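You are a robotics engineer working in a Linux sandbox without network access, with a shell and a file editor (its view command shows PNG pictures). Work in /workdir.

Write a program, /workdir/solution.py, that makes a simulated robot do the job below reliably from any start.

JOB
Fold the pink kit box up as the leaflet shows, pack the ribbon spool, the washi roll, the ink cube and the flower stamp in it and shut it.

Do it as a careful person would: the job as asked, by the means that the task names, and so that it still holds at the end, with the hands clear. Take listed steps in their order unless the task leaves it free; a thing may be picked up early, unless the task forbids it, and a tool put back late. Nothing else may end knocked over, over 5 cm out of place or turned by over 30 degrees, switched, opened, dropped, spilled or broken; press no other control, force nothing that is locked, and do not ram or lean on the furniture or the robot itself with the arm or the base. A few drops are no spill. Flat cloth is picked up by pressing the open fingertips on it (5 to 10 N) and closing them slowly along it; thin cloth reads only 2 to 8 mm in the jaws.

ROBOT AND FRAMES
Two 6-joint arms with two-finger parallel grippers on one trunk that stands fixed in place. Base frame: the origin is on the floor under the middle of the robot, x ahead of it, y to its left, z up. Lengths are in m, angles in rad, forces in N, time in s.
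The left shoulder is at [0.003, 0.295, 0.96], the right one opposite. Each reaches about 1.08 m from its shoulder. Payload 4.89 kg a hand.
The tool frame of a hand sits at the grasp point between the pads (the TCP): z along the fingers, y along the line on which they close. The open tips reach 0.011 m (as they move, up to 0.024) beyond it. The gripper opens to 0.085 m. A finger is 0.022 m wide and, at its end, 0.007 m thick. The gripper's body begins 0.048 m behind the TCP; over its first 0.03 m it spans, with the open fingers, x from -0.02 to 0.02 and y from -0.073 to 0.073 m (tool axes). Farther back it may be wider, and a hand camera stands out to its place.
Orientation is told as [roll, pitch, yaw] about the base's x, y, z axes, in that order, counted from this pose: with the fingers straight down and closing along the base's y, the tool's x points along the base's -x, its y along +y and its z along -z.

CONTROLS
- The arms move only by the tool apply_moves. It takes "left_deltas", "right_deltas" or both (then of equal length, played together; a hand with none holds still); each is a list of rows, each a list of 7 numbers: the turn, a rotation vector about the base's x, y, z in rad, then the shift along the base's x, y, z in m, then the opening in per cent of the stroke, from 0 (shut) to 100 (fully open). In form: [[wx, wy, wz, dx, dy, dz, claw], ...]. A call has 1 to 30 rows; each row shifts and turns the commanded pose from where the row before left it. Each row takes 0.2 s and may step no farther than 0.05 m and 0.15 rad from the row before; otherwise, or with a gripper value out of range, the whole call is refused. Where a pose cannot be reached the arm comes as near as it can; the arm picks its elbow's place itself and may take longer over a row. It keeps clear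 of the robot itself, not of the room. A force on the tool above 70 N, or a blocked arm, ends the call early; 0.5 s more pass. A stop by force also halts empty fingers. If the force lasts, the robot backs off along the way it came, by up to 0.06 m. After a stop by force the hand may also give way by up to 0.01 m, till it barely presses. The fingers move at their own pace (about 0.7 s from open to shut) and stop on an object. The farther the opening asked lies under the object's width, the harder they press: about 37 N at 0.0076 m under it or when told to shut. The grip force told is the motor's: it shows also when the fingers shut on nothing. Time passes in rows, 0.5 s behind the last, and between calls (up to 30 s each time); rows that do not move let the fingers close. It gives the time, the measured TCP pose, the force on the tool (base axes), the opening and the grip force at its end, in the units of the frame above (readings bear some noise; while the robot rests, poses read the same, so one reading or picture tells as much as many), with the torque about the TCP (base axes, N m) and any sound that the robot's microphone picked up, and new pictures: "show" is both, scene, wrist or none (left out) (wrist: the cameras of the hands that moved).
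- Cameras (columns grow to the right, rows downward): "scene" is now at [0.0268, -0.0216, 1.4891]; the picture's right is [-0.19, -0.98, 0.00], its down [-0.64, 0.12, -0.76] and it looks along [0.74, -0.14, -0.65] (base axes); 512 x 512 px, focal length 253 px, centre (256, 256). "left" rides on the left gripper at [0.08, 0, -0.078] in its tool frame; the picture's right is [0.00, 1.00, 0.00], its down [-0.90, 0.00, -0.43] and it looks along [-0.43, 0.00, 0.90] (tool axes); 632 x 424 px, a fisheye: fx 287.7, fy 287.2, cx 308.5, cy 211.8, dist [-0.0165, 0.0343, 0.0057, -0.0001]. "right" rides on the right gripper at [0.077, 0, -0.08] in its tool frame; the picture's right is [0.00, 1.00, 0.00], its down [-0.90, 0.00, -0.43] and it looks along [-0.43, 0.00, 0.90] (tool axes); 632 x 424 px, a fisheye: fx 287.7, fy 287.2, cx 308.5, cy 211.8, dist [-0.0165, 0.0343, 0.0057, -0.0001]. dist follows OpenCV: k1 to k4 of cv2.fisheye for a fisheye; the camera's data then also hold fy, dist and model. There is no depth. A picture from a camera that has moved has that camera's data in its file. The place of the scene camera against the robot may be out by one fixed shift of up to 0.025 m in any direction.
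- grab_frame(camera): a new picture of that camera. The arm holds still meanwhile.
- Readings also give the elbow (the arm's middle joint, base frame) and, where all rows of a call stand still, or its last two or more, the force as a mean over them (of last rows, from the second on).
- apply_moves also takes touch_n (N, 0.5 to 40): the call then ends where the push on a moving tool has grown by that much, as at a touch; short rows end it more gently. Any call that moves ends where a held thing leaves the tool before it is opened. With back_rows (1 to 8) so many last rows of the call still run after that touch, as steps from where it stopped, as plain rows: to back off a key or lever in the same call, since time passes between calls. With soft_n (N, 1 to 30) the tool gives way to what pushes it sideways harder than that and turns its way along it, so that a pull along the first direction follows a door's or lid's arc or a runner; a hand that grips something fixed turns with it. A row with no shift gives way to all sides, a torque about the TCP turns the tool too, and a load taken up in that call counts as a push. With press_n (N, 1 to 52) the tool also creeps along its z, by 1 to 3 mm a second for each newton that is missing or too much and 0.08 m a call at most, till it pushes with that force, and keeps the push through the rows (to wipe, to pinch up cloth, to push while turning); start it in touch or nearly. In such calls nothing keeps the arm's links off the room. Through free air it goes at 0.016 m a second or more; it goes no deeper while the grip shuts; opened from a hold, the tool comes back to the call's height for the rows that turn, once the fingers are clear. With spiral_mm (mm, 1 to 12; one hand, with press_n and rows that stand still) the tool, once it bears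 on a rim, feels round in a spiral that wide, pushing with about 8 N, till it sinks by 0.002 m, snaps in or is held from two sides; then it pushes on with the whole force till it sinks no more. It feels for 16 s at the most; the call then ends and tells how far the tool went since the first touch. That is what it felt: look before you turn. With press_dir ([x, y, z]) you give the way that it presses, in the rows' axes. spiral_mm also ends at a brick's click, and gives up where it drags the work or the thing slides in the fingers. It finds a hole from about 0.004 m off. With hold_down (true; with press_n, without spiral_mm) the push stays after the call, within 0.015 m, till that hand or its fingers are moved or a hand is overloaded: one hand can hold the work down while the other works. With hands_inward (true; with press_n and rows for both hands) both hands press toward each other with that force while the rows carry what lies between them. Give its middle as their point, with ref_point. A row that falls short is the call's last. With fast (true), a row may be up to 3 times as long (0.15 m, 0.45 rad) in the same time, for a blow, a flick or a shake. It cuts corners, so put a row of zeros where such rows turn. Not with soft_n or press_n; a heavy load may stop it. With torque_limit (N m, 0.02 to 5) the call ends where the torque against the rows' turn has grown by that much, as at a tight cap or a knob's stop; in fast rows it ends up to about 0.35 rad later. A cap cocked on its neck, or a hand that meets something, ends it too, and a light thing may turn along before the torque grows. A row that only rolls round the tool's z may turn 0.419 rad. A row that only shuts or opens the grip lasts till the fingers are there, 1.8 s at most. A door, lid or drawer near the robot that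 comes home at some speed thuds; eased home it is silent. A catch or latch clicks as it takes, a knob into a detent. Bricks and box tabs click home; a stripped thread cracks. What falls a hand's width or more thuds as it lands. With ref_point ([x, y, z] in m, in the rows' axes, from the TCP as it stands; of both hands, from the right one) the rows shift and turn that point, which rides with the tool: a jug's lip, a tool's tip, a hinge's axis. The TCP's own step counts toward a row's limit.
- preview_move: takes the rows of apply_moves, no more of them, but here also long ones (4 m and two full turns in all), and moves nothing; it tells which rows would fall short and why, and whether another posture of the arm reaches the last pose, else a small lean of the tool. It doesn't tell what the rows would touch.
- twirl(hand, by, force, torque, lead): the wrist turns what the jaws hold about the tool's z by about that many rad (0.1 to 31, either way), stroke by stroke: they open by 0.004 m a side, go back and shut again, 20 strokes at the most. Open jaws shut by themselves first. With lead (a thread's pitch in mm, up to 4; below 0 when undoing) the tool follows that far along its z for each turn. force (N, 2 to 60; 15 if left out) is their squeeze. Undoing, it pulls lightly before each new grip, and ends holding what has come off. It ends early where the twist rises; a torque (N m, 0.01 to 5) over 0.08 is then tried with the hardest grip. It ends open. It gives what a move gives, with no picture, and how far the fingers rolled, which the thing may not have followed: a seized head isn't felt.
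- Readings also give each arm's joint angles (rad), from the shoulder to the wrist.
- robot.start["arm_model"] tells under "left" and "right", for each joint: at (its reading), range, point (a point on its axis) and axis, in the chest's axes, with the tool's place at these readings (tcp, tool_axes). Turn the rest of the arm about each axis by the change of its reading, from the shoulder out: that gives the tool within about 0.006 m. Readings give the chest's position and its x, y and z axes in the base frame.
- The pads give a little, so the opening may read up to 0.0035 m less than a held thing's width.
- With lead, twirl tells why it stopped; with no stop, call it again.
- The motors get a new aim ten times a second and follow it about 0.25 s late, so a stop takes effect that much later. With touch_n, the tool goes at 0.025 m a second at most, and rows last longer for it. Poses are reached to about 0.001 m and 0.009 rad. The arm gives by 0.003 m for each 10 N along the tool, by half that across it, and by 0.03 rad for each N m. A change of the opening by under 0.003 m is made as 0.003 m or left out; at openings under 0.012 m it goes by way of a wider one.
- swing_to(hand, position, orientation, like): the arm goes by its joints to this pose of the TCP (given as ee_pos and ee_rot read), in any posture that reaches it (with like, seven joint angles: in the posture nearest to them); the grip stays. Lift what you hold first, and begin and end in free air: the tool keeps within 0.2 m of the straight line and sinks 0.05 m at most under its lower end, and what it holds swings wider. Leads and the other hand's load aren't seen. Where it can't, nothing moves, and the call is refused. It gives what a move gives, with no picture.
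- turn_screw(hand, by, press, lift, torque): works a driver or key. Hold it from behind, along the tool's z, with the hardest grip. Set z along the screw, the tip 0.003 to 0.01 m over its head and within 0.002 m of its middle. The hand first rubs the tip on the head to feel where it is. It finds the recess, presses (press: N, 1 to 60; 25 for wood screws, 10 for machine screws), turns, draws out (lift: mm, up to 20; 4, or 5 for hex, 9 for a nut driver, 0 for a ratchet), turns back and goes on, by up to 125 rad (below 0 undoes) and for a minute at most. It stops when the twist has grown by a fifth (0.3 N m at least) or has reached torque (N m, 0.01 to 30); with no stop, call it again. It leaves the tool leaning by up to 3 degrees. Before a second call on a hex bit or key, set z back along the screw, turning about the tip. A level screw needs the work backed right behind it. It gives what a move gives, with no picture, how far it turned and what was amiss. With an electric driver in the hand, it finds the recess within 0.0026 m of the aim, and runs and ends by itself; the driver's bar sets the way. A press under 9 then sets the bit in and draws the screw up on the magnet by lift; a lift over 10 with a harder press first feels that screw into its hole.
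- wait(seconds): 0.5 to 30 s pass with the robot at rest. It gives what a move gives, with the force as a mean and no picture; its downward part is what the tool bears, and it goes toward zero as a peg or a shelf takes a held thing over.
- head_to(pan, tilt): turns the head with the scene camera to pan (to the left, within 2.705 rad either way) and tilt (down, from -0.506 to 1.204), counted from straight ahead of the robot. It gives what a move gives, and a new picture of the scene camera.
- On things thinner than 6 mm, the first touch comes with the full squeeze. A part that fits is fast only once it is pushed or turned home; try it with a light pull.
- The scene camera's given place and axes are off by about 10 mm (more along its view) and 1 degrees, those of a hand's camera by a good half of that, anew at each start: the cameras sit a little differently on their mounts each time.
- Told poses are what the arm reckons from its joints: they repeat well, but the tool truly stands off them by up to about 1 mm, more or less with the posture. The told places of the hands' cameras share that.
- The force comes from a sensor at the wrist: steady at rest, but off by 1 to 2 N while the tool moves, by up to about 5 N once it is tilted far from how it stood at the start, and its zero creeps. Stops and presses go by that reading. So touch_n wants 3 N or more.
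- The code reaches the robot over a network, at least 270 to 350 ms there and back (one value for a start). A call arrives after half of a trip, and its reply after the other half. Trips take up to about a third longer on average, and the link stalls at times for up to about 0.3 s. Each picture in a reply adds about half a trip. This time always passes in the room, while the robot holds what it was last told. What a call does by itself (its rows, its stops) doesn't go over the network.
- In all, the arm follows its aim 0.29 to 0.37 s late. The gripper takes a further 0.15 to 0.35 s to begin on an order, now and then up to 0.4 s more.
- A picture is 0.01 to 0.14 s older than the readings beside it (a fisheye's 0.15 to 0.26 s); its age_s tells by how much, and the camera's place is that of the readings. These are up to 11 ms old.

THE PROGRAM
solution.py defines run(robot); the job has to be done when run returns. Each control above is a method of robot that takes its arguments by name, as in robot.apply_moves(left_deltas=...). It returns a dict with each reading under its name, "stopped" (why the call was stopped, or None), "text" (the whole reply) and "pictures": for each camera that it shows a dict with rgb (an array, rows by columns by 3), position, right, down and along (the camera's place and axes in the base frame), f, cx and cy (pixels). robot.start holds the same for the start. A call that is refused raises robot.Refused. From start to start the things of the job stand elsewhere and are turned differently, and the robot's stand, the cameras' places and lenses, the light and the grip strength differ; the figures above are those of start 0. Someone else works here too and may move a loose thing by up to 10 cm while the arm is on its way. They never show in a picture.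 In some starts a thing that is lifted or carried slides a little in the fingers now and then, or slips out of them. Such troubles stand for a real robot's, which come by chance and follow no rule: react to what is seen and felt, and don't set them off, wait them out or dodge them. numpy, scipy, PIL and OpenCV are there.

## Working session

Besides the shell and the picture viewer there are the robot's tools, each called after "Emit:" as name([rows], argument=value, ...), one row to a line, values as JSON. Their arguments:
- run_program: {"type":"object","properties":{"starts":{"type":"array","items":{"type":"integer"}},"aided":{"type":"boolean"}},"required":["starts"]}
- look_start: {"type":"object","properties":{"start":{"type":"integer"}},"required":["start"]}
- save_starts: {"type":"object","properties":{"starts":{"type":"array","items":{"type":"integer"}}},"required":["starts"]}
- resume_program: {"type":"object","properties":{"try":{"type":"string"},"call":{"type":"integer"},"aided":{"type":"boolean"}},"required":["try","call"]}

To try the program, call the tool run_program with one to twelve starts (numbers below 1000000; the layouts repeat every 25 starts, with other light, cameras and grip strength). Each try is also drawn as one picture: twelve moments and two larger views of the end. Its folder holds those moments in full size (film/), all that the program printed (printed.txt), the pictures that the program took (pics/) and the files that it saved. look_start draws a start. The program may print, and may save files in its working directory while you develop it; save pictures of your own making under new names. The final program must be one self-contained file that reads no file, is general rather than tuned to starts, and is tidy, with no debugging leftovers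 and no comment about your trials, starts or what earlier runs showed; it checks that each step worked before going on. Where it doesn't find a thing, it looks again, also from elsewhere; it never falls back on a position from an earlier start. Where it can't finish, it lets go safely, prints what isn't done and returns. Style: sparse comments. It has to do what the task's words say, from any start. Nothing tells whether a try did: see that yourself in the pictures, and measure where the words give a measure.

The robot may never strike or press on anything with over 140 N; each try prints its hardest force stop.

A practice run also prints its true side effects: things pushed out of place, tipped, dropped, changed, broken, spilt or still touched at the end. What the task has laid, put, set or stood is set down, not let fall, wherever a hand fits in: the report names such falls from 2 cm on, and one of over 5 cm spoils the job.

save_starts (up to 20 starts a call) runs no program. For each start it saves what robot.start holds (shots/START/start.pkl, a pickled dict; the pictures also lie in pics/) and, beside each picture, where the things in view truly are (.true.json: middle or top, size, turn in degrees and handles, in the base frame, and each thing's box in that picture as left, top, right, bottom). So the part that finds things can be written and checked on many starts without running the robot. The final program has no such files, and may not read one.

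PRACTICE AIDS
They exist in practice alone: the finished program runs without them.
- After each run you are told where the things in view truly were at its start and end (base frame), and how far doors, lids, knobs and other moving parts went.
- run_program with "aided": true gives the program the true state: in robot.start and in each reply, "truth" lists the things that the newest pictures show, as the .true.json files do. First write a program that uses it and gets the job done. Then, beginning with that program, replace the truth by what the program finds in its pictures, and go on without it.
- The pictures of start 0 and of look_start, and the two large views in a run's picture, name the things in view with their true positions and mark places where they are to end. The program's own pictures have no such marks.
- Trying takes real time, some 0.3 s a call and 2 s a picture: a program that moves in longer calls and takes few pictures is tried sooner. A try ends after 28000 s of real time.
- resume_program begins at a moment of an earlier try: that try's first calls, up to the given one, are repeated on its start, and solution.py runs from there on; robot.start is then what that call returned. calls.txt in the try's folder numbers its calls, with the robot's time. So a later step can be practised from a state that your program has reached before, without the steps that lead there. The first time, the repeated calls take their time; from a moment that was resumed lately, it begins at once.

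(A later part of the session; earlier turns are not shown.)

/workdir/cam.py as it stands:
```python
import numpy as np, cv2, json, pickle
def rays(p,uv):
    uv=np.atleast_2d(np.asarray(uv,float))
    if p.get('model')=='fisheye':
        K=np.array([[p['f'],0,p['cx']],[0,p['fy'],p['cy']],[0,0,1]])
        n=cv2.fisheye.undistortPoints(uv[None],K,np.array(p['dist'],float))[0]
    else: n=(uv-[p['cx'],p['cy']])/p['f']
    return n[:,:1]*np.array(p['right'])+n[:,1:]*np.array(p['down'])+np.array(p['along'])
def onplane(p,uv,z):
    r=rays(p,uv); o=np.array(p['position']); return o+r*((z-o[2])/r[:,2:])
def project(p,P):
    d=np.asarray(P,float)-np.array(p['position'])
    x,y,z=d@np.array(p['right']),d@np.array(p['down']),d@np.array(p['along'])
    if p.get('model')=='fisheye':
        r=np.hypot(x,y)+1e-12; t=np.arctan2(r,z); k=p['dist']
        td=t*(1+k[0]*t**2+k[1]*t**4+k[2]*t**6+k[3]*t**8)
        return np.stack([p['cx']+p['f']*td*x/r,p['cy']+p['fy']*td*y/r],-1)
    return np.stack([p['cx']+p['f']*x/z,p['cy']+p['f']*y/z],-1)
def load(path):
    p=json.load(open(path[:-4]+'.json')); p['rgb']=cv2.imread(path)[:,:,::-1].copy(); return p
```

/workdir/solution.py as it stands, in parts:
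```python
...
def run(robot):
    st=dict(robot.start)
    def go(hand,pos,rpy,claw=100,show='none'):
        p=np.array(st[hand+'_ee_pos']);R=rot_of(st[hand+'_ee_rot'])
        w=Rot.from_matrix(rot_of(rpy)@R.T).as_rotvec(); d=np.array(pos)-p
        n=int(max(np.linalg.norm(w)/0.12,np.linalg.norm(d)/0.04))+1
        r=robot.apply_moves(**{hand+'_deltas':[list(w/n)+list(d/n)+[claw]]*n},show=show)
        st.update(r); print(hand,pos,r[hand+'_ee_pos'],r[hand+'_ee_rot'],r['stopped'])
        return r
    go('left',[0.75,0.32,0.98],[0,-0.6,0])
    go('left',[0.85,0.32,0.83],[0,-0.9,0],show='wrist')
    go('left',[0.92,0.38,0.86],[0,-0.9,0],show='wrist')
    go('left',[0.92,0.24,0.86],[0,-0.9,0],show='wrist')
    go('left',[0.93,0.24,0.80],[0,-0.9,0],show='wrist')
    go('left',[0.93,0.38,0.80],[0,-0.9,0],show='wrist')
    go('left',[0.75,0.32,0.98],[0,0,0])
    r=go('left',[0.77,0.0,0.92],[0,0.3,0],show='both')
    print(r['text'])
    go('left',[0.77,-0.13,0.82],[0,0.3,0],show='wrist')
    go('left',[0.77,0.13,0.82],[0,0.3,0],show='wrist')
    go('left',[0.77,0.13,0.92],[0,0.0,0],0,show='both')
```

View /workdir/v.png

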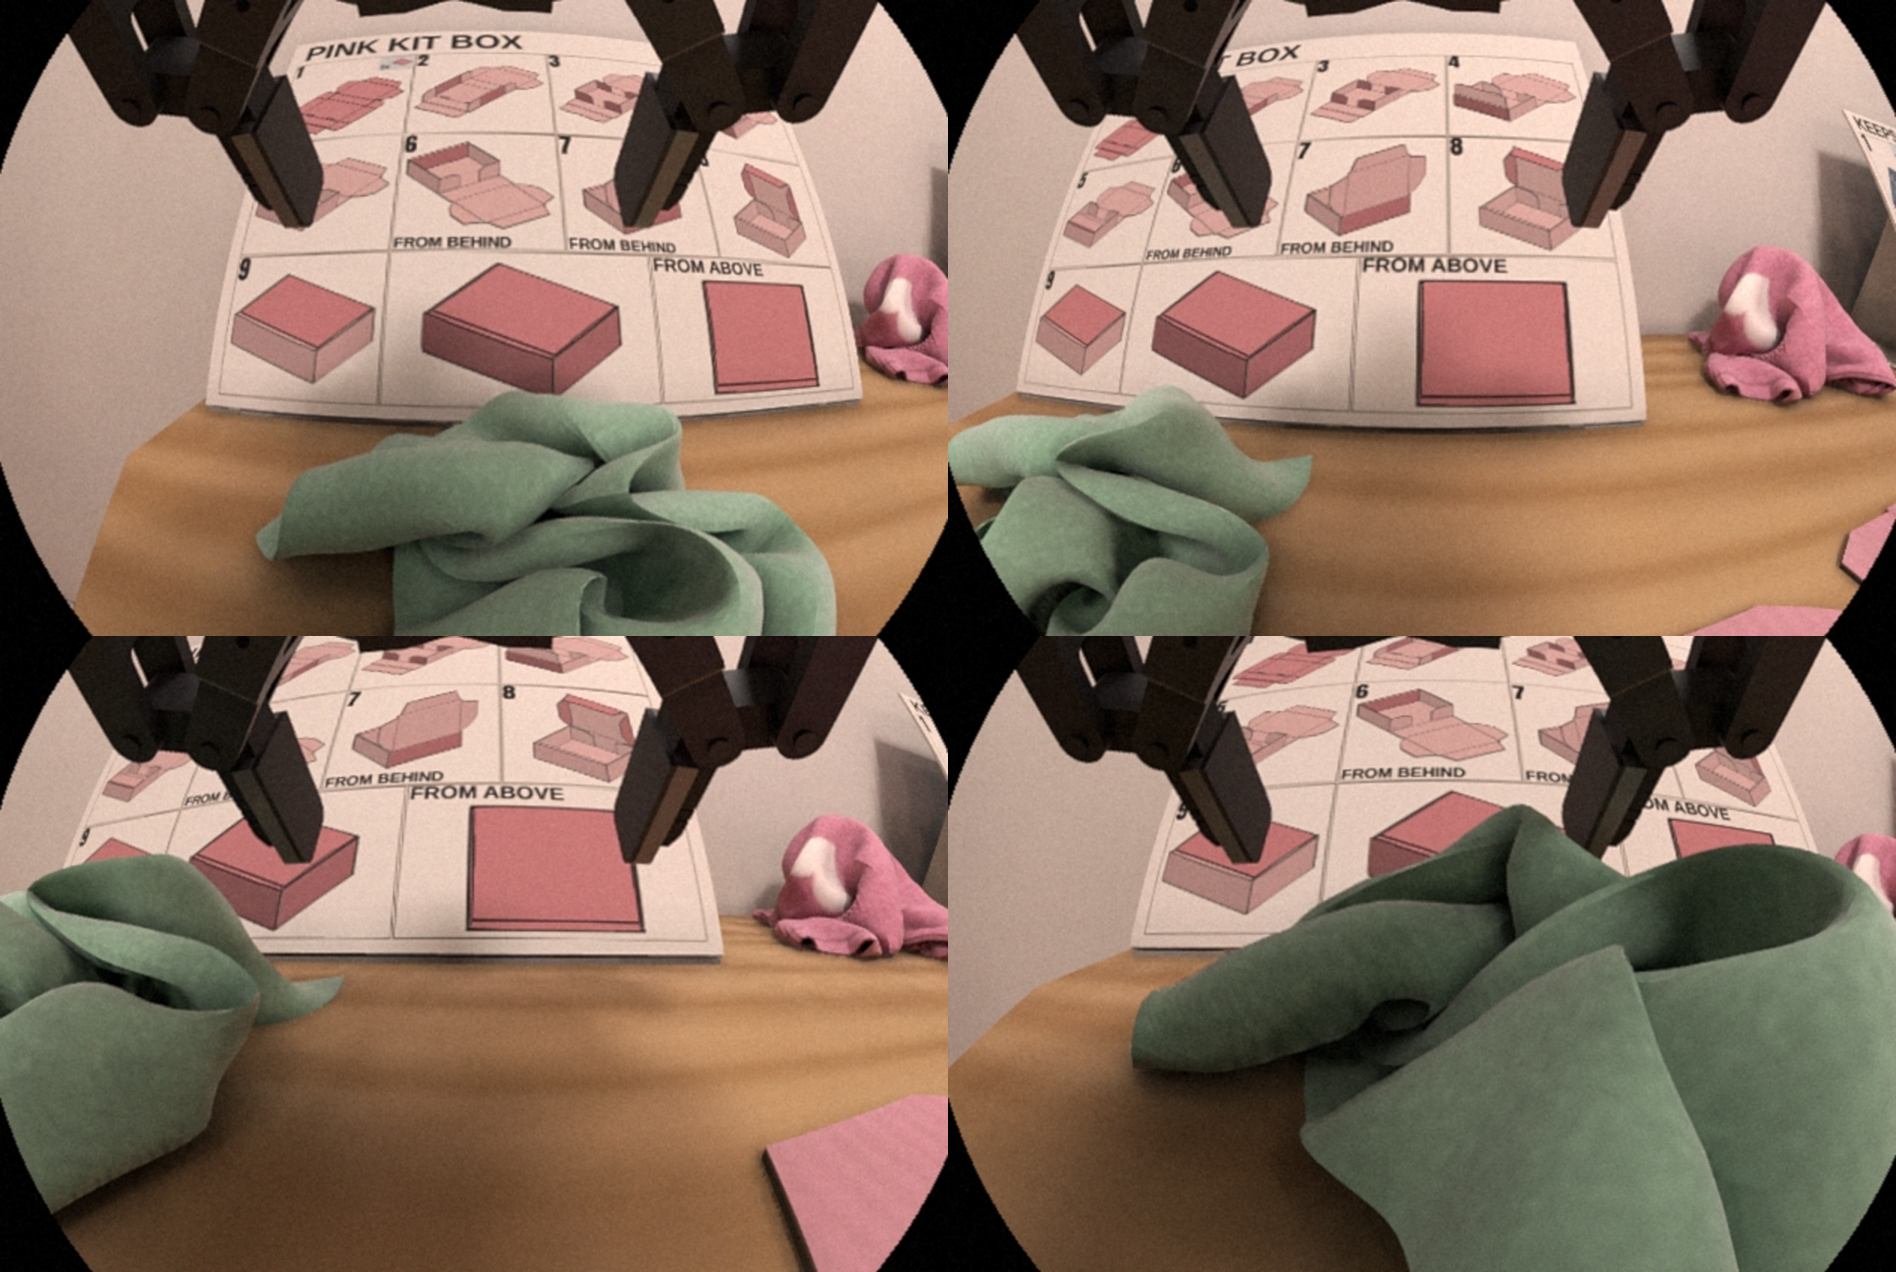

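View /workdir/v2.png

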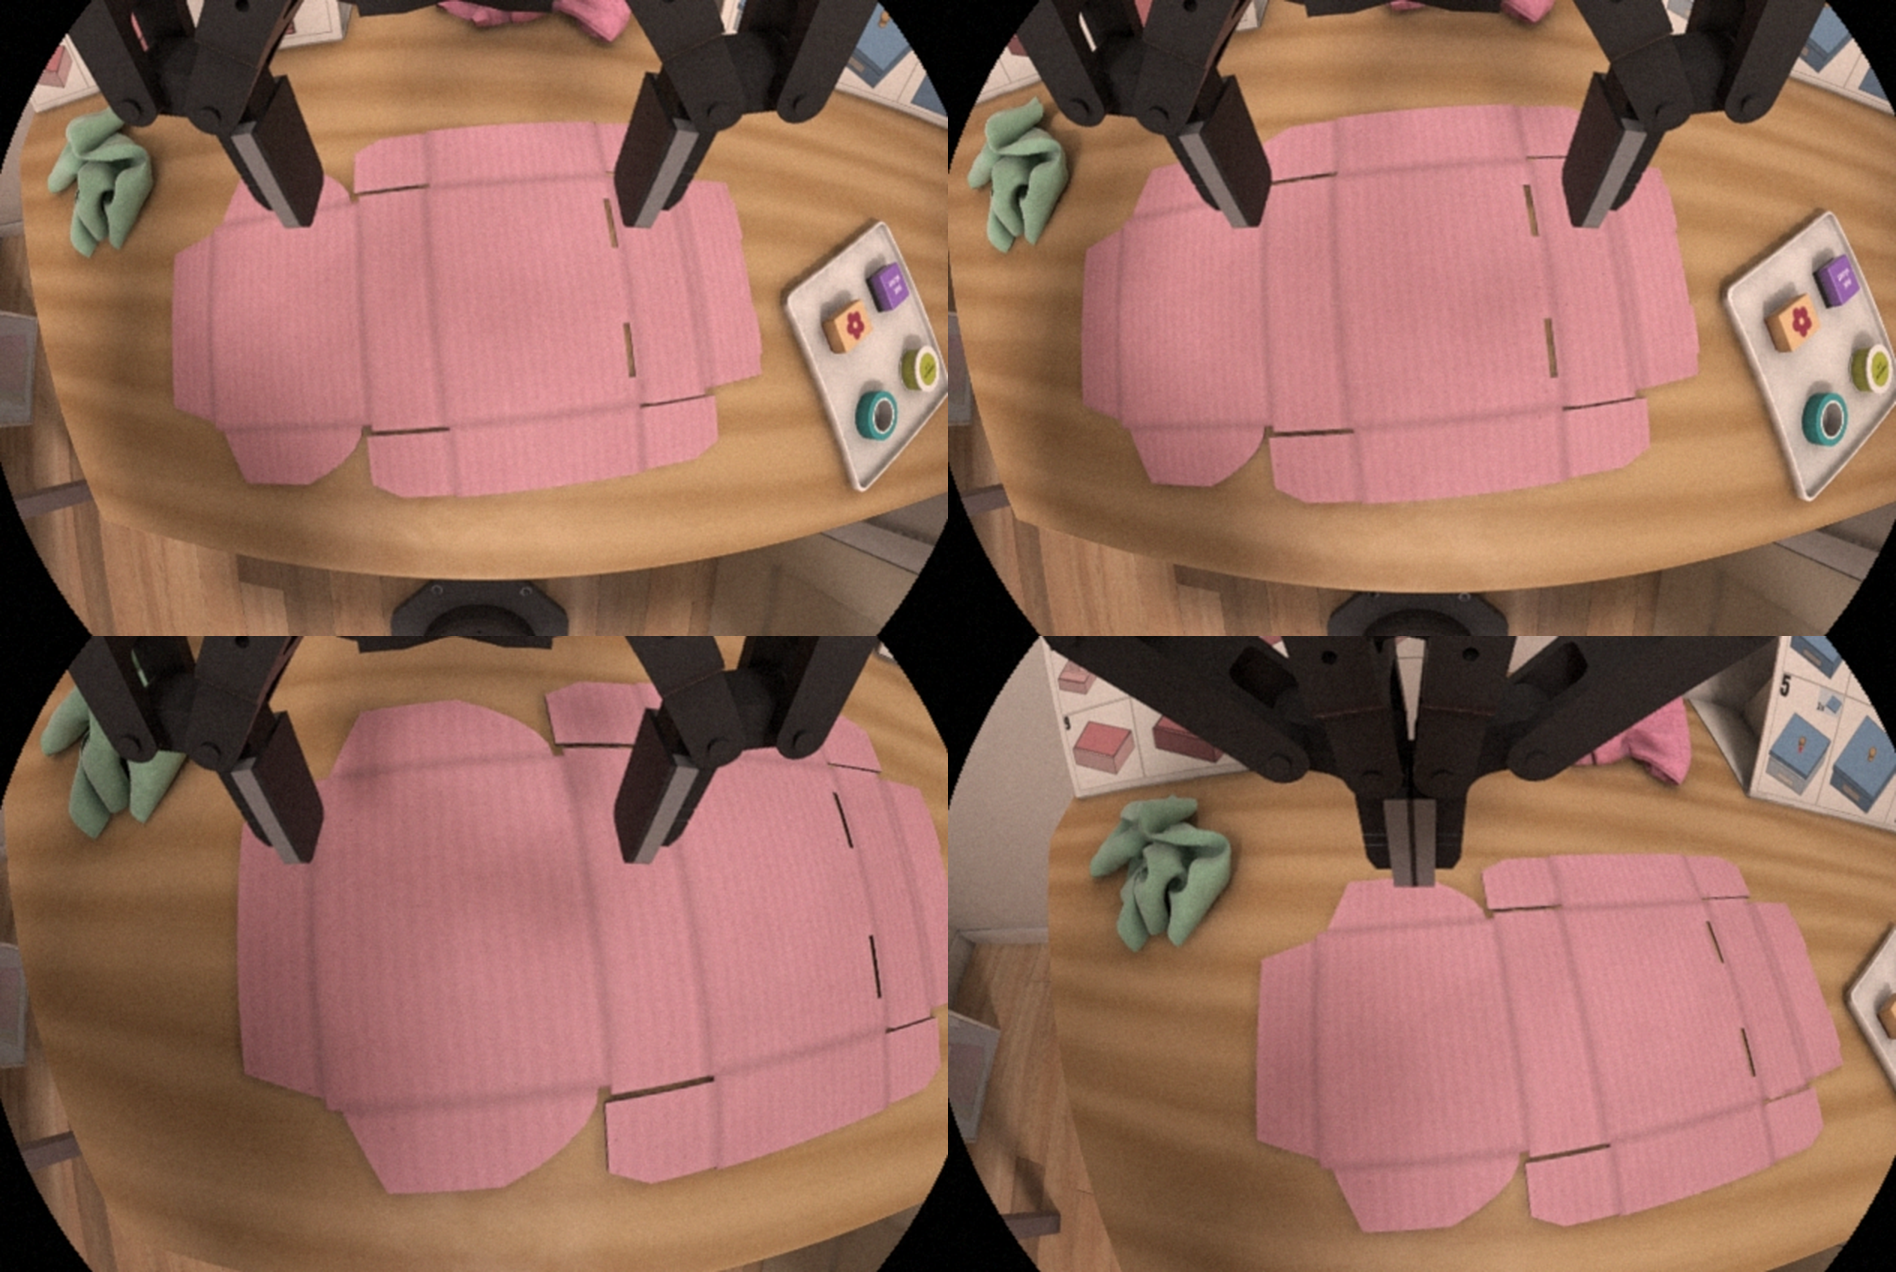

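```bash
cd /workdir; python3 - <<'E'
s=open('solution.py').read()
i=s.index("    go('left',[0.75,0.32,0.98],[0,-0.6,0])")
s=s[:i]+'''    go('left',[0.75,0.32,1.0],[0,-0.6,0])
    for z in (1.0,0.93):
      for y in (0.46,0.36,0.27,0.18):
        go('left',[0.99,y,z+0.02],[0,-1.55,0],show='wrist')
'''
open('solution.py','w').write(s)
E
python3 - <<'E'
from cam import *
import numpy as np
c=np.array([0.774,-0.039,0.743]); y=np.radians(6)
s=0.0003
Y,X=np.meshgrid(np.arange(0.3,-0.2,-s),np.arange(0.15,-0.15,-s))
P=c+X[...,None]*[np.cos(y),np.sin(y),0]+Y[...,None]*[-np.sin(y),np.cos(y),0]
out=[]
for n in ('011',):
    p=load(f'runs/003_start10/pics/{n}_left.png'); uv=project(p,P).astype(np.float32)
    im=cv2.remap(p['rgb'],uv[...,0],uv[...,1],cv2.INTER_CUBIC)
    out.append(im)
cv2.imwrite('v2.png',np.vstack(out)[:,:,::-1])
E
```

```text
(no output)
```

Emit:
run_program(starts=[10])

```text
start 10: the program ran to its end; ended at 19 s after 9 calls; force stops 0; side effects: none; picture: runs/004_start10/film.png
truly, at the start (base frame, m): pink kit box middle [0.774, -0.039, 0.741], turned 6.0 degrees; ribbon spool middle [0.708, -0.409, 0.754], turned 121.0 degrees; pink kit box inside top [0.774, -0.038, 0.743], turned 6.0 degrees; washi roll middle [0.672, -0.342, 0.752], turned 121.0 degrees; ink cube middle [0.784, -0.368, 0.754], turned 116.0 degrees; flower stamp middle [0.749, -0.303, 0.754], turned 116.0 degrees; goods tray middle [0.728, -0.355, 0.746], turned 118.0 degrees; pink kit box left back ear middle [0.66, 0.04, 0.741], turned to 0.0 degrees (shut 90.0, open 0.0); pink kit box left side middle [0.669, -0.05, 0.741], turned to -0.0 degrees (shut 90.0, open 0.0); pink kit box left lid wing middle [0.662, 0.129, 0.741], turned to 0.0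 degrees (shut 90.0, open 0.0); pink kit box back wall middle [0.765, 0.051, 0.741], turned to -0.0 degrees (shut 90.0, open 0.0); pink kit box left front ear middle [0.678, -0.142, 0.741], turned to -0.0 degrees (shut 90.0, open 0.0); pink kit box lid middle [0.757, 0.136, 0.741], turned to -0.0 degrees (shut 90.0, open 0.0); pink kit box inner wall middle [0.788, -0.184, 0.741], turned to 0.0 degrees (shut 90.0, open 0.0); pink kit box lid flap middle [0.749, 0.216, 0.741], turned to 0.0 degrees (shut 90.0, open 0.0); pink kit box front wall middle [0.783, -0.13, 0.741], turned to -0.0 degrees (shut 90.0, open 0.0)
truly, at the end (base frame, m): pink kit box middle [0.774, -0.039, 0.741], turned 6.0 degrees; ribbon spool middle [0.708, -0.409, 0.754], turned 121.0 degrees; pink kit box inside top [0.774, -0.038, 0.743], turned 6.0 degrees; washi roll middle [0.672, -0.342, 0.752], turned 121.0 degrees; ink cube middle [0.784, -0.368, 0.754], turned 116.0 degrees; flower stamp middle [0.749, -0.303, 0.754], turned 116.0 degrees; leaflet middle [1.101, 0.327, 0.873], turned -91.0 degrees; pink kit box right lid wing middle [0.851, 0.148, 0.741], turned to 0.0 degrees (shut 90.0, open 0.0); pink kit box right back ear middle [0.87, 0.061, 0.741], turned to 0.0 degrees (shut 90.0, open 0.0); muslin middle [0.899, 0.351, 0.76], its own corners [[0.811, 0.362, 0.746], [0.836, 0.332, 0.741], [0.978, 0.291, 0.742], [0.911, 0.428, 0.741]], 25% lying open; goods tray middle [0.728, -0.355, 0.746], turned 118.0 degrees; pink kit box right side middle [0.879, -0.029, 0.741], turned to -0.0 degrees (shut 90.0, open 0.0); pink kit box lid middle [0.757, 0.136, 0.741], turned to -0.0 degrees (shut 90.0, open 0.0); pink baby t-shirt middle [1.091, -0.062, 0.77], its own corners (two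 of the hem, then the upper outer ends) [[1.031, -0.098, 0.742], [1.072, -0.077, 0.741], [1.167, -0.112, 0.744], [1.048, 0.029, 0.741]], the middle of its top edge [1.166, -0.018, 0.749], 24% lying open; pink kit box lid flap middle [0.749, 0.216, 0.741], turned to 0.0 degrees (shut 90.0, open 0.0); pink kit box back wall middle [0.765, 0.051, 0.741], turned to -0.0 degrees (shut 90.0, open 0.0)
truly, parts that move: pink kit box left back ear turns from 90 (shut) to 0 (open) degrees: 0 at the start, 0 to 0 on the way, 0 at the end; pink kit box left side turns from 90 (shut) to 0 (open) degrees: -0 at the start, -0 to -0 on the way, -0 at the end; pink kit box left lid wing turns from 90 (shut) to 0 (open) degrees: 0 at the start, 0 to 0 on the way, 0 at the end; pink kit box back wall turns from 90 (shut) to 0 (open) degrees: -0 at the start, -0 to -0 on the way, -0 at the end; pink kit box left front ear turns from 90 (shut) to 0 (open) degrees: -0 at the start, -0 to -0 on the way, -0 at the end; pink kit box lid turns from 90 (shut) to 0 (open) degrees: -0 at the start, -0 to -0 on the way, -0 at the end; pink kit box inner wall turns from 90 (shut) to 0 (open) degrees: 0 at the start, 0 to 0 on the way, 0 at the end; pink kit box lid flap turns from 90 (shut) to 0 (open) degrees: 0 at the start, 0 to 0 on the way, 0 at the end
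left [0.75, 0.32, 1.0] [0.7504, 0.3198, 1.0] [-0.004, -0.597, 0.0] None
left [0.99, 0.46, 1.02] [0.9898, 0.4592, 1.0213] [0.15, -1.548, -0.149] None
left [0.99, 0.36, 1.02] [0.9903, 0.3606, 1.0195] [-0.324, -1.552, 0.327] None
left [0.99, 0.27, 1.02] [0.9904, 0.2701, 1.0198] [0.157, -1.552, -0.157] None
left [0.99, 0.18, 1.02] [0.9903, 0.1797, 1.0198] [0.135, -1.552, -0.135] None
left [0.99, 0.46, 0.9500000000000001] [0.9899, 0.4596, 0.9505] [-0.295, -1.552, 0.295] None
left [0.99, 0.36, 0.9500000000000001] [0.9897, 0.3605, 0.9497] [0.121, -1.545, -0.122] None
left [0.99, 0.27, 0.9500000000000001] [0.9905, 0.2693, 0.9505] [-0.258, -1.55, 0.258] None
left [0.99, 0.18, 0.9500000000000001] [0.9894, 0.1803, 0.9498] [0.115, -1.553, -0.116] None
```

View /workdir/v2.png

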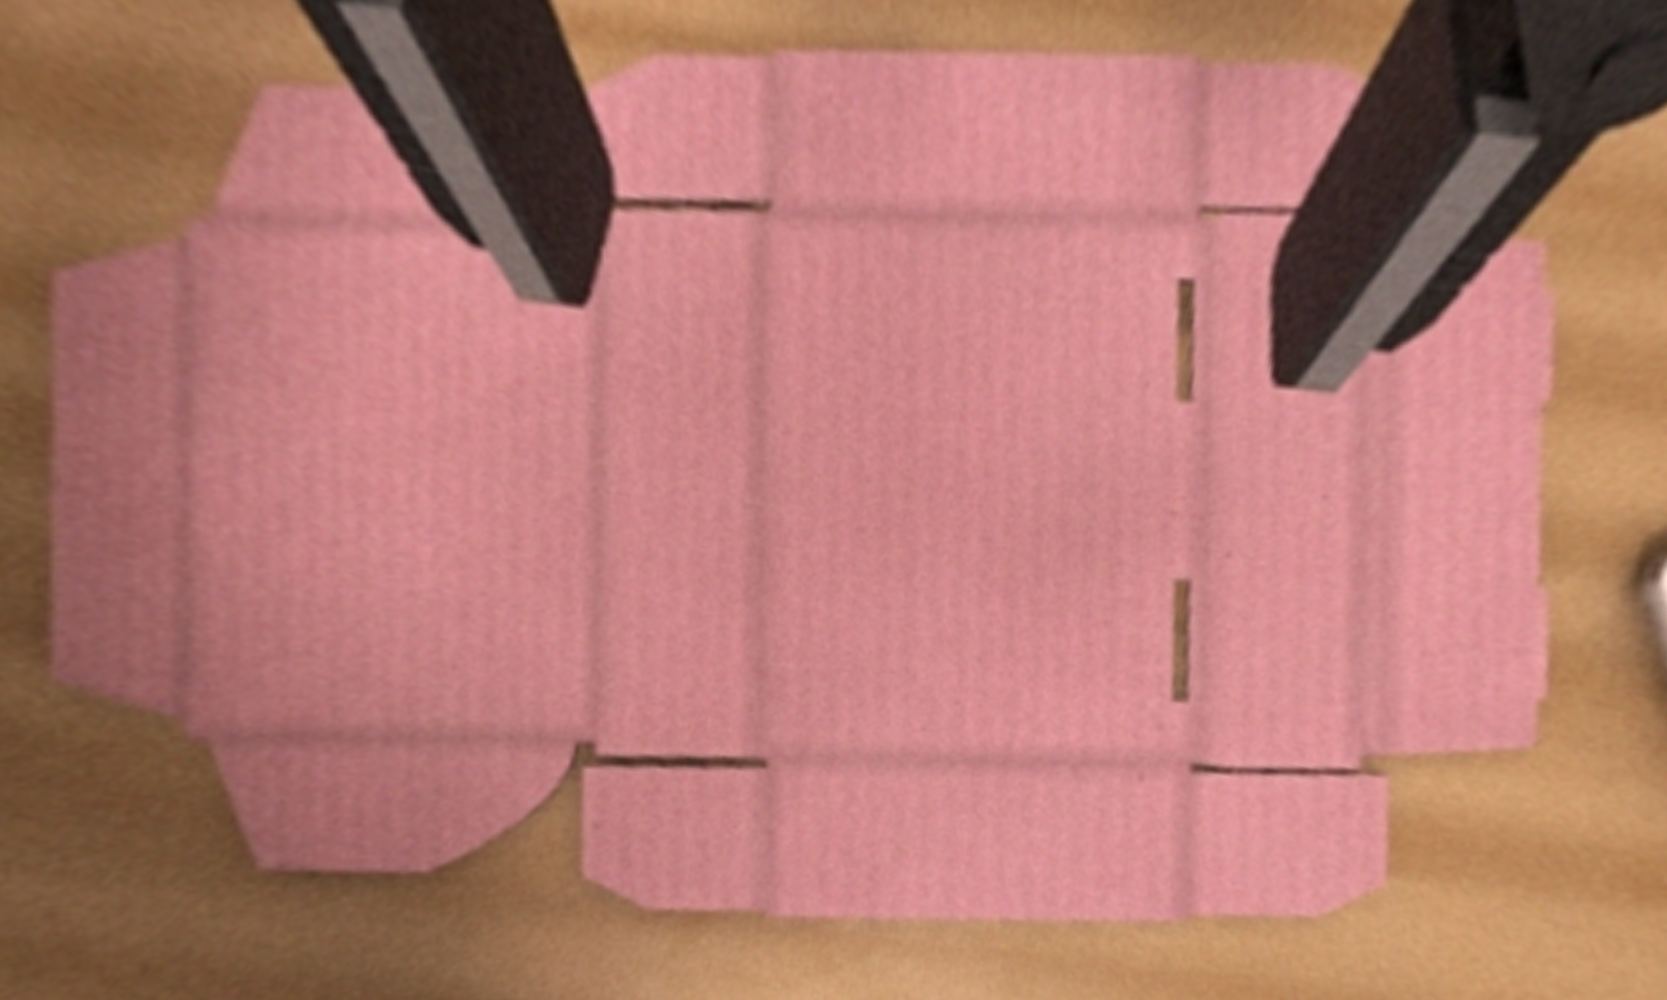

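```bash
cd /workdir; ls runs/004_start10/pics/*left.png; python3 - <<'E'
from cam import *
import glob
fs=sorted(glob.glob('runs/004_start10/pics/*left.png'))[1:]
# leaflet plane: foot x~1.03, leaning back
out=[]
for f in fs[4:]:
    p=load(f)
    S,Y=np.meshgrid(np.arange(0.29,0.07,-0.0005),np.arange(0.56,0.09,-0.0005),indexing='ij')
    a=np.radians(22)
    P=np.stack([1.045+S*np.sin(a),Y,0.745+S*np.cos(a)],-1)
    uv=project(p,P).astype(np.float32)
    out.append(cv2.remap(p['rgb'],uv[...,0],uv[...,1],cv2.INTER_CUBIC))
cv2.imwrite('v.png',np.vstack([np.hstack(out[:2]),np.hstack(out[2:])])[:,:,::-1])
E
```

```text
runs/004_start10/pics/000_left.png
runs/004_start10/pics/002_left.png
runs/004_start10/pics/004_left.png
runs/004_start10/pics/005_left.png
runs/004_start10/pics/006_left.png
runs/004_start10/pics/008_left.png
runs/004_start10/pics/009_left.png
runs/004_start10/pics/010_left.png
runs/004_start10/pics/012_left.png
```

View /workdir/v.png

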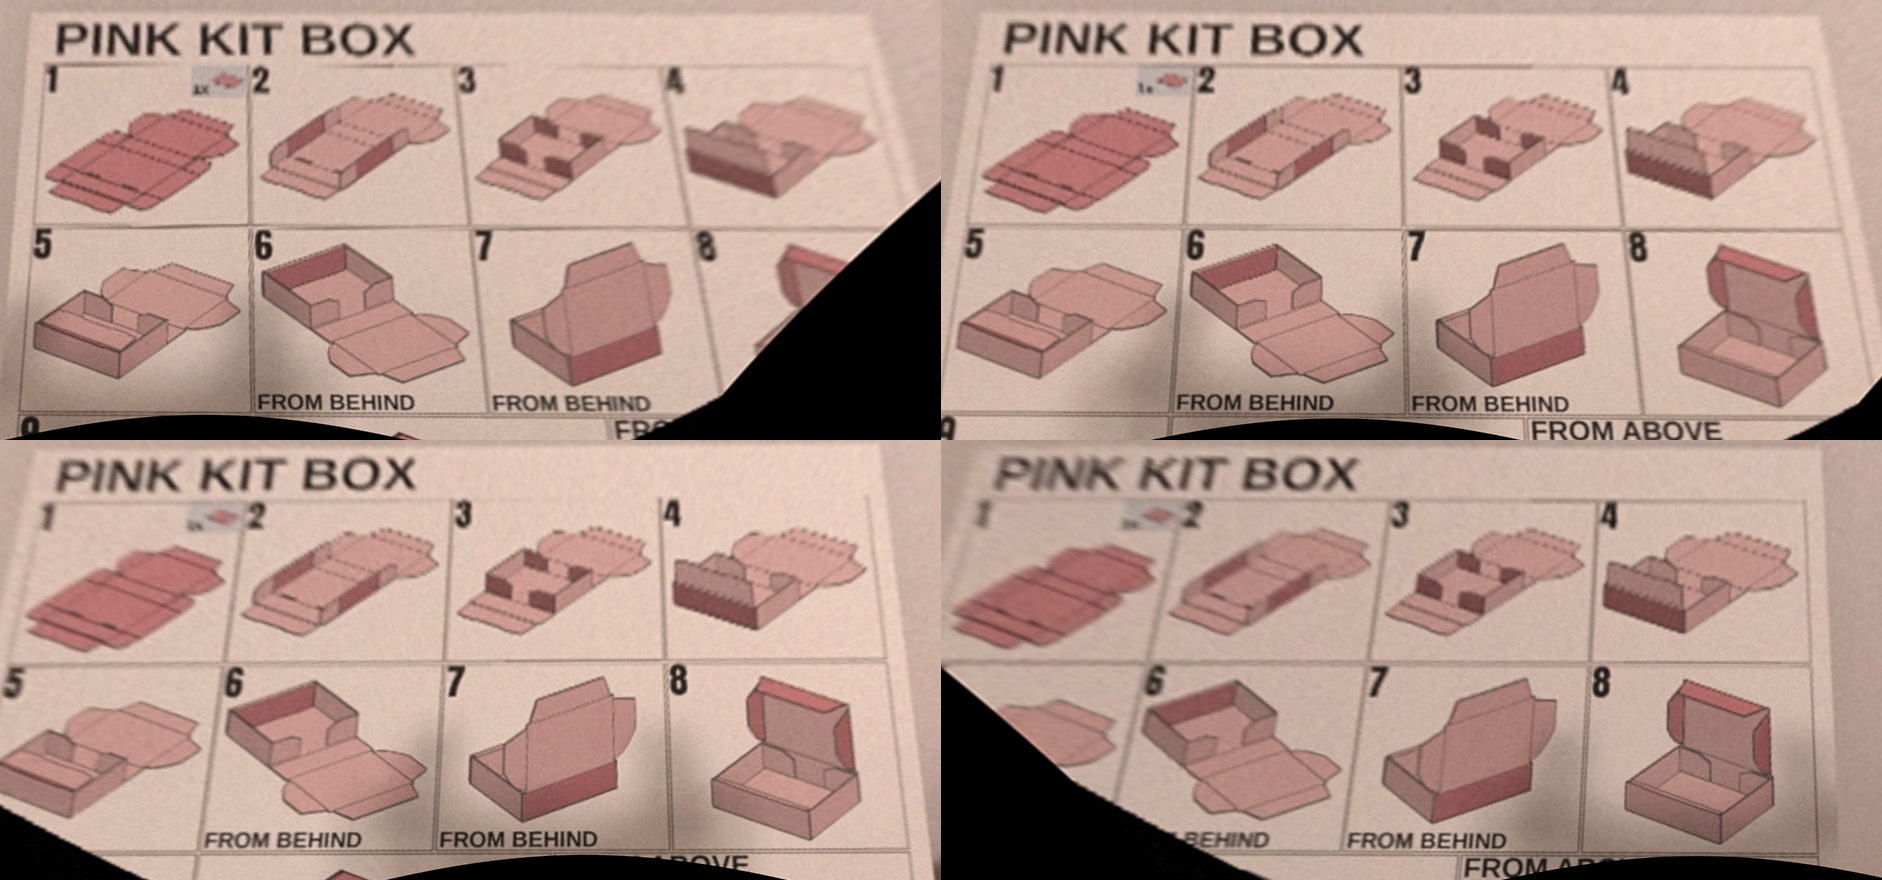

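```bash
cd /workdir; which gcc g++ cc; python3 -c "import matplotlib" ; mkdir -p ex; cat > lib0.py <<'E'
import numpy as np
from scipy.spatial.transform import Rotation as Rot
R0=np.diag([-1.,1.,-1.])
def rot_of(rpy): return Rot.from_euler('xyz',rpy).as_matrix()@R0
def unit(v): v=np.array(v,float); return v/np.linalg.norm(v)
def Rz(a): return Rot.from_rotvec([0,0,a]).as_matrix()
def Rax(ax,a): return Rot.from_rotvec(unit(ax)*a).as_matrix()
def frame(z,y):
    z=unit(z); y=np.array(y,float); y=unit(y-z*(y@z)); return np.stack([np.cross(y,z),y,z],1)
rad=np.radians
TIP=0.024
class Bot:
    def __init__(s,robot):
        s.r=robot; s.st=dict(robot.start); s.truth={}
        s.cmd={h:s.meas(h) for h in ('left','right')}
        s.claw={h:min(100,s.st[h+'_gripper_width']/0.00085) for h in ('left','right')}
        s.take(robot.start)
    def meas(s,h): return np.array(s.st[h+'_ee_pos']),rot_of(s.st[h+'_ee_rot'])
    def take(s,r):
        s.st.update(r)
        if r.get('truth'):
            t=r['truth']; t=t['things'] if isinstance(t,dict) and 'things' in t else t
            s.fresh={x['name']:x for x in t}; s.truth.update(s.fresh)
        return r
    def rows(s,h,way,step,turn):
        p,R=s.cmd[h]; out=[]; c=s.claw[h]
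        for w in way:
            q,Q=w[0],w[1]; c=w[2] if len(w)>2 and w[2] is not None else c
            rv=Rot.from_matrix(Q@R.T).as_rotvec(); d=q-p
            n=int(max(np.linalg.norm(rv)/turn,np.linalg.norm(d)/step))+1
            out+=[[float(v) for v in list(rv/n)+list(d/n)+[c]]]*n; p,R=q,Q
        return out,(p,R),c
    def go(s,h,way,step=0.04,turn=0.12,show='none',**kw):
        rows,end,c=s.rows(h,way,step,turn)
        for i in range(0,len(rows),30):
            r=s.take(s.r.apply_moves(**{h+'_deltas':rows[i:i+30]},show=show if i+30>=len(rows) else 'none',**kw))
            if r['stopped']: break
        s.claw[h]=c
        s.cmd[h]=s.meas(h) if r['stopped'] or 'press_n' in kw else end
        e=s.meas(h)[0]-end[0]
        if r['stopped']: print('  STOP',h,r['stopped'])
        elif np.linalg.norm(e)>0.003: print('  short',h,(e*1000).round(1))
        extra=[l for l in r['text'].split('\n') if ':' not in l or 'sound' in l or 'heard' in l]
        if extra: print('  ',extra)
        return r
    def angles(s):
        return {k[13:].replace('left','L').replace('right','R'):v['now'] for k,v in s.fresh.items() if 'now' in v and k.startswith('pink') and abs(v['now'])>0.5}, s.fresh.get('pink kit box',{}).get('centre'), s.fresh.get('pink kit box',{}).get('yaw'), s.fresh.get('pink kit box',{}).get('tilt')
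E
cat > ex/e1.py <<'E'
def run(robot):
    b=Bot(robot)
    B=b.truth['pink kit box']; c=np.array(B['centre'][:2]+[0.74]); Q=Rz(rad(B['yaw']))
    def pose(tip,z,y):
        R=Q@frame(z,y); return c+Q@np.array(tip)/1000-R[:,2]*TIP,R
    def rep(tag,h):
        p,R=b.meas(h); print(tag,'t',b.st['time'],'tip',(Q.T@(p+R[:,2]*TIP-c)*1000).round(1),'F',b.st[h+'_wrist_force'],'other',b.st[('left' if h=='right' else 'right')+'_wrist_force'],b.angles())
    zr=[0.1,0.55,-1]
    b.go('right',[pose([20,-20,100],zr,[0,1,0])+(0,),pose([20,-20,12],zr,[0,1,0])]); rep('above','right')
    r=b.go('right',[b.cmd['right']],press_n=10,hold_down=True,press_dir=[0,0,-1]); rep('hold','right'); print(r['text'])
    zl=[0,0,-1]; yl=[-1,0,0]
    b.go('left',[pose([-145,20,150],zl,yl)+(0,),pose([-145,20,6],zl,yl)],show='both'); rep('down','left')
    r=b.go('left',[pose([-145,20,-5],zl,yl)],step=0.0005,touch_n=3); rep('touch','left'); print(r['text'])
    p,R=b.meas('left'); z0=(p+R[:,2]*TIP-c)[2]*1000+1.0
    b.go('left',[pose([-145,20,z0],zl,yl)]); rep('up','left')
    r=b.go('left',[pose([-131,20,z0],zl,yl)],step=0.0005,touch_n=3); rep('edge','left')
    p,R=b.meas('left'); x0=(Q.T@(p+R[:,2]*TIP-c))[0]*1000
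    for a in (5,10,20,30,45,60):
        b.go('left',[pose([x0+48*(1-np.cos(rad(a)))+0.3,20,z0+48*np.sin(rad(a))*(1 if a<25 else 0.7)],zl,yl)],step=0.002,show='both'); rep('lift%d'%a,'left')
    for x in (-100,-92,-85,-78):
        b.go('left',[pose([x,20,35],zl,yl)],step=0.003,show='scene'); rep('push','left')
        b.go('left',[pose([-135,20,35],zl,yl)],step=0.01,show='both'); rep('back','left')
    for t in (5,20):
        b.take(robot.wait(seconds=t)); b.take(robot.grab_frame(camera='left')); rep('wait','left')
E
cat > mk.sh <<'E'
#!/bin/bash
cat /workdir/lib0.py /workdir/ex/$1.py > /workdir/solution.py
E
chmod +x mk.sh; ./mk.sh e1
```

```text
which: no gcc in (/usr/local/sbin:/usr/local/bin:/usr/sbin:/usr/bin:/sbin:/bin)
which: no g++ in (/usr/local/sbin:/usr/local/bin:/usr/sbin:/usr/bin:/sbin:/bin)
which: no cc in (/usr/local/sbin:/usr/local/bin:/usr/sbin:/usr/bin:/sbin:/bin)
Traceback (most recent call last):
  File "<string>", line 1, in <module>
    import matplotlib
ModuleNotFoundError: No module named 'matplotlib'
```

Emit:
run_program(starts=[10], aided=true)

```text
start 10: the program ran to its end; ended at 85 s after 24 calls; force stops 0; side effects: kit box is still touched; picture: runs/005_start10/film.png
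truly, at the start (base frame, m): pink kit box middle [0.774, -0.039, 0.741], turned 6.0 degrees; ribbon spool middle [0.708, -0.409, 0.754], turned 121.0 degrees; pink kit box inside top [0.774, -0.038, 0.743], turned 6.0 degrees; washi roll middle [0.672, -0.342, 0.752], turned 121.0 degrees; ink cube middle [0.784, -0.368, 0.754], turned 116.0 degrees; flower stamp middle [0.749, -0.303, 0.754], turned 116.0 degrees; goods tray middle [0.728, -0.355, 0.746], turned 118.0 degrees; pink kit box left back ear middle [0.66, 0.04, 0.741], turned to 0.0 degrees (shut 90.0, open 0.0); pink kit box left side middle [0.669, -0.05, 0.741], turned to -0.0 degrees (shut 90.0, open 0.0); pink kit box left lid wing middle [0.662, 0.129, 0.741], turned to 0.0 degrees (shut 90.0, open 0.0); pink kit box back wall middle [0.765, 0.051, 0.741], turned to -0.0 degrees (shut 90.0, open 0.0); pink kit box left front ear middle [0.678, -0.142, 0.741], turned to -0.0 degrees (shut 90.0, open 0.0); pink kit box lid middle [0.757, 0.136, 0.741], turned to -0.0 degrees (shut 90.0, open 0.0); pink kit box inner wall middle [0.788, -0.184, 0.741], turned to 0.0 degrees (shut 90.0, open 0.0); pink kit box lid flap middle [0.749, 0.216, 0.741], turned to 0.0 degrees (shut 90.0, open 0.0); pink kit box front wall middle [0.783, -0.13, 0.741], turned to -0.0 degrees (shut 90.0, open 0.0)
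truly, at the end (base frame, m): pink kit box middle [0.774, -0.039, 0.741], turned 6.0 degrees; pink kit box inside top [0.774, -0.038, 0.743], turned 6.0 degrees; washi roll middle [0.672, -0.342, 0.752], turned 121.0 degrees; flower stamp middle [0.749, -0.303, 0.754], turned 116.0 degrees; pink kit box front wall middle [0.783, -0.13, 0.741], turned to 0.0 degrees (shut 90.0, open 0.0); pink kit box left side middle [0.669, -0.05, 0.741], turned to 0.0 degrees (shut 90.0, open 0.0); pink kit box wall top middle [0.786, -0.157, 0.742], turned to -0.0 degrees (shut 90.0, open 0.0); pink kit box left back ear middle [0.66, 0.04, 0.742], turned to 0.0 degrees (shut 90.0, open 0.0); pink kit box right side middle [0.879, -0.029, 0.741], turned to 0.0 degrees (shut 90.0, open 0.0); pink kit box right front ear middle [0.888, -0.121, 0.742], turned to 0.0 degrees (shut 90.0, open 0.0); pink kit box inner wall middle [0.789, -0.184, 0.742], turned to -0.0 degrees (shut 90.0, open 0.0); pink kit box back wall middle [0.765, 0.051, 0.741], turned to 0.0 degrees (shut 90.0, open 0.0); pink kit box left front ear middle [0.678, -0.142, 0.742], turned to 0.0 degrees (shut 90.0, open 0.0); pink kit box right back ear middle [0.87, 0.061, 0.741], turned to 0.0 degrees (shut 90.0, open 0.0); pink kit box left lid wing middle [0.662, 0.129, 0.742], turned to -0.0 degrees (shut 90.0, open 0.0); pink kit box lid middle [0.757, 0.136, 0.742], turned to -0.0 degrees (shut 90.0, open 0.0)
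truly, parts that move: pink kit box left back ear turns from 90 (shut) to 0 (open) degrees: 0 at the start, 0 to 0 on the way, 0 at the end; pink kit box left side turns from 90 (shut) to 0 (open) degrees: -0 at the start, -0 to -0 on the way, 0 at the end; pink kit box left lid wing turns from 90 (shut) to 0 (open) degrees: 0 at the start, 0 to 0 on the way, -0 at the end; pink kit box back wall turns from 90 (shut) to 0 (open) degrees: -0 at the start, -0 to -0 on the way, 0 at the end; pink kit box left front ear turns from 90 (shut) to 0 (open) degrees: -0 at the start, -0 to -0 on the way, 0 at the end; pink kit box lid turns from 90 (shut) to 0 (open) degrees: -0 at the start, -0 to -0 on the way, -0 at the end; pink kit box inner wall turns from 90 (shut) to 0 (open) degrees: 0 at the start, 0 to 0 on the way, -0 at the end; pink kit box lid flap turns from 90 (shut) to 0 (open) degrees: 0 at the start, 0 to 0 on the way, 0 at the end
-0.045, 0.55]
stopped in row 18 (left hand): the force on the tool changed by as much as was asked; the commanded pose now lies on the row's line, as far along as the tool got
up t 15.5 tip [-145.3   19.7    1.4] F [-0.2, -0.1, -0.4] other [-2.2, -0.2, 10.5] ({}, [0.774, -0.039, 0.741], 6.0, 0)
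  STOP left stopped in row 23 (left hand): the force on the tool changed by as much as was asked; the commanded pose now lies on the row's line, as far along as the tool got
edge t 21.1 tip [-134.2   20.2    1.8] F [-0.2, -0.1, 2.3] other [-1.9, 0.3, 10.0] ({}, [0.774, -0.039, 0.741], 6.0, 0)
lift5 t 22.4 tip [-134.4   20.2    4.4] F [0.2, 0.1, -0.3] other [-1.8, 0.9, 9.6] ({}, [0.774, -0.039, 0.741], 6.0, 0)
lift10 t 24.2 tip [-133.6   19.9    8.2] F [-0.1, 0.0, -0.5] other [-1.7, 0.2, 10.0] ({}, [0.774, -0.039, 0.741], 6.0, 0)
lift20 t 26.4 tip [-131.3   19.9   15.8] F [-0.3, -0.1, -0.4] other [-1.7, 0.2, 9.9] ({}, [0.774, -0.039, 0.741], 6.0, 0)
lift30 t 28.0 tip [-128.    19.7   16.5] F [-0.2, -0.2, -0.6] other [-2.0, 0.1, 9.9] ({}, [0.774, -0.039, 0.741], 6.0, 0)
lift45 t 30.5 tip [-120.1   19.6   24.3] F [-0.3, -0.2, -0.5] other [-1.7, 0.3, 10.1] ({}, [0.774, -0.039, 0.741], 6.0, 0)
lift60 t 33.0 tip [-110.6   20.    29. ] F [-0.4, -0.1, -0.4] other [-1.8, 0.2, 9.9] ({}, [0.774, -0.039, 0.741], 6.0, 0)
push t 35.0 tip [-99.9  20.3  34.2] F [-0.1, -0.5, -0.7] other [-1.4, 0.4, 9.9] ({}, [0.774, -0.039, 0.741], 6.0, 0)
back t 36.9 tip [-135.2   20.7   34.5] F [0.5, 0.2, -0.1] other [-1.7, 0.5, 9.7] ({}, [0.774, -0.039, 0.741], 6.0, 0)
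push t 41.1 tip [-92.   20.2  33.8] F [-0.6, 0.2, -0.3] other [-1.6, 0.2, 10.1] ({}, [0.774, -0.039, 0.741], 6.0, 0)
back t 43.2 tip [-134.9   19.9   34.1] F [0.6, 0.3, -0.3] other [-1.4, 0.2, 9.7] ({}, [0.774, -0.039, 0.741], 6.0, 0)
push t 47.9 tip [-84.7  20.4  33.9] F [-0.3, -0.3, -0.1] other [-1.6, 0.2, 10.1] ({}, [0.774, -0.039, 0.741], 6.0, 0)
back t 50.0 tip [-134.7   19.9   34.1] F [0.7, 0.4, -0.5] other [-1.3, 0.5, 9.7] ({}, [0.774, -0.039, 0.741], 6.0, 0)
push t 55.0 tip [-77.5  20.6  34.2] F [-0.2, 0.0, -0.3] other [-1.7, 0.5, 10.1] ({}, [0.774, -0.039, 0.741], 6.0, 0)
back t 57.3 tip [-134.3   19.7   34.5] F [0.3, -0.2, -0.7] other [-1.6, 0.4, 10.0] ({}, [0.774, -0.039, 0.741], 6.0, 0)
wait t 63.4 tip [-134.3   19.8   34.3] F [0.0, -0.2, -0.5] other [-1.2, 0.3, 9.9] ({}, [0.774, -0.039, 0.741], 6.0, 0)
wait t 84.8 tip [-134.3   19.8   34.3] F [0.0, 0.0, -0.5] other [-0.9, 0.5, 9.7] ({}, [0.774, -0.039, 0.741], 6.0, 0)
```

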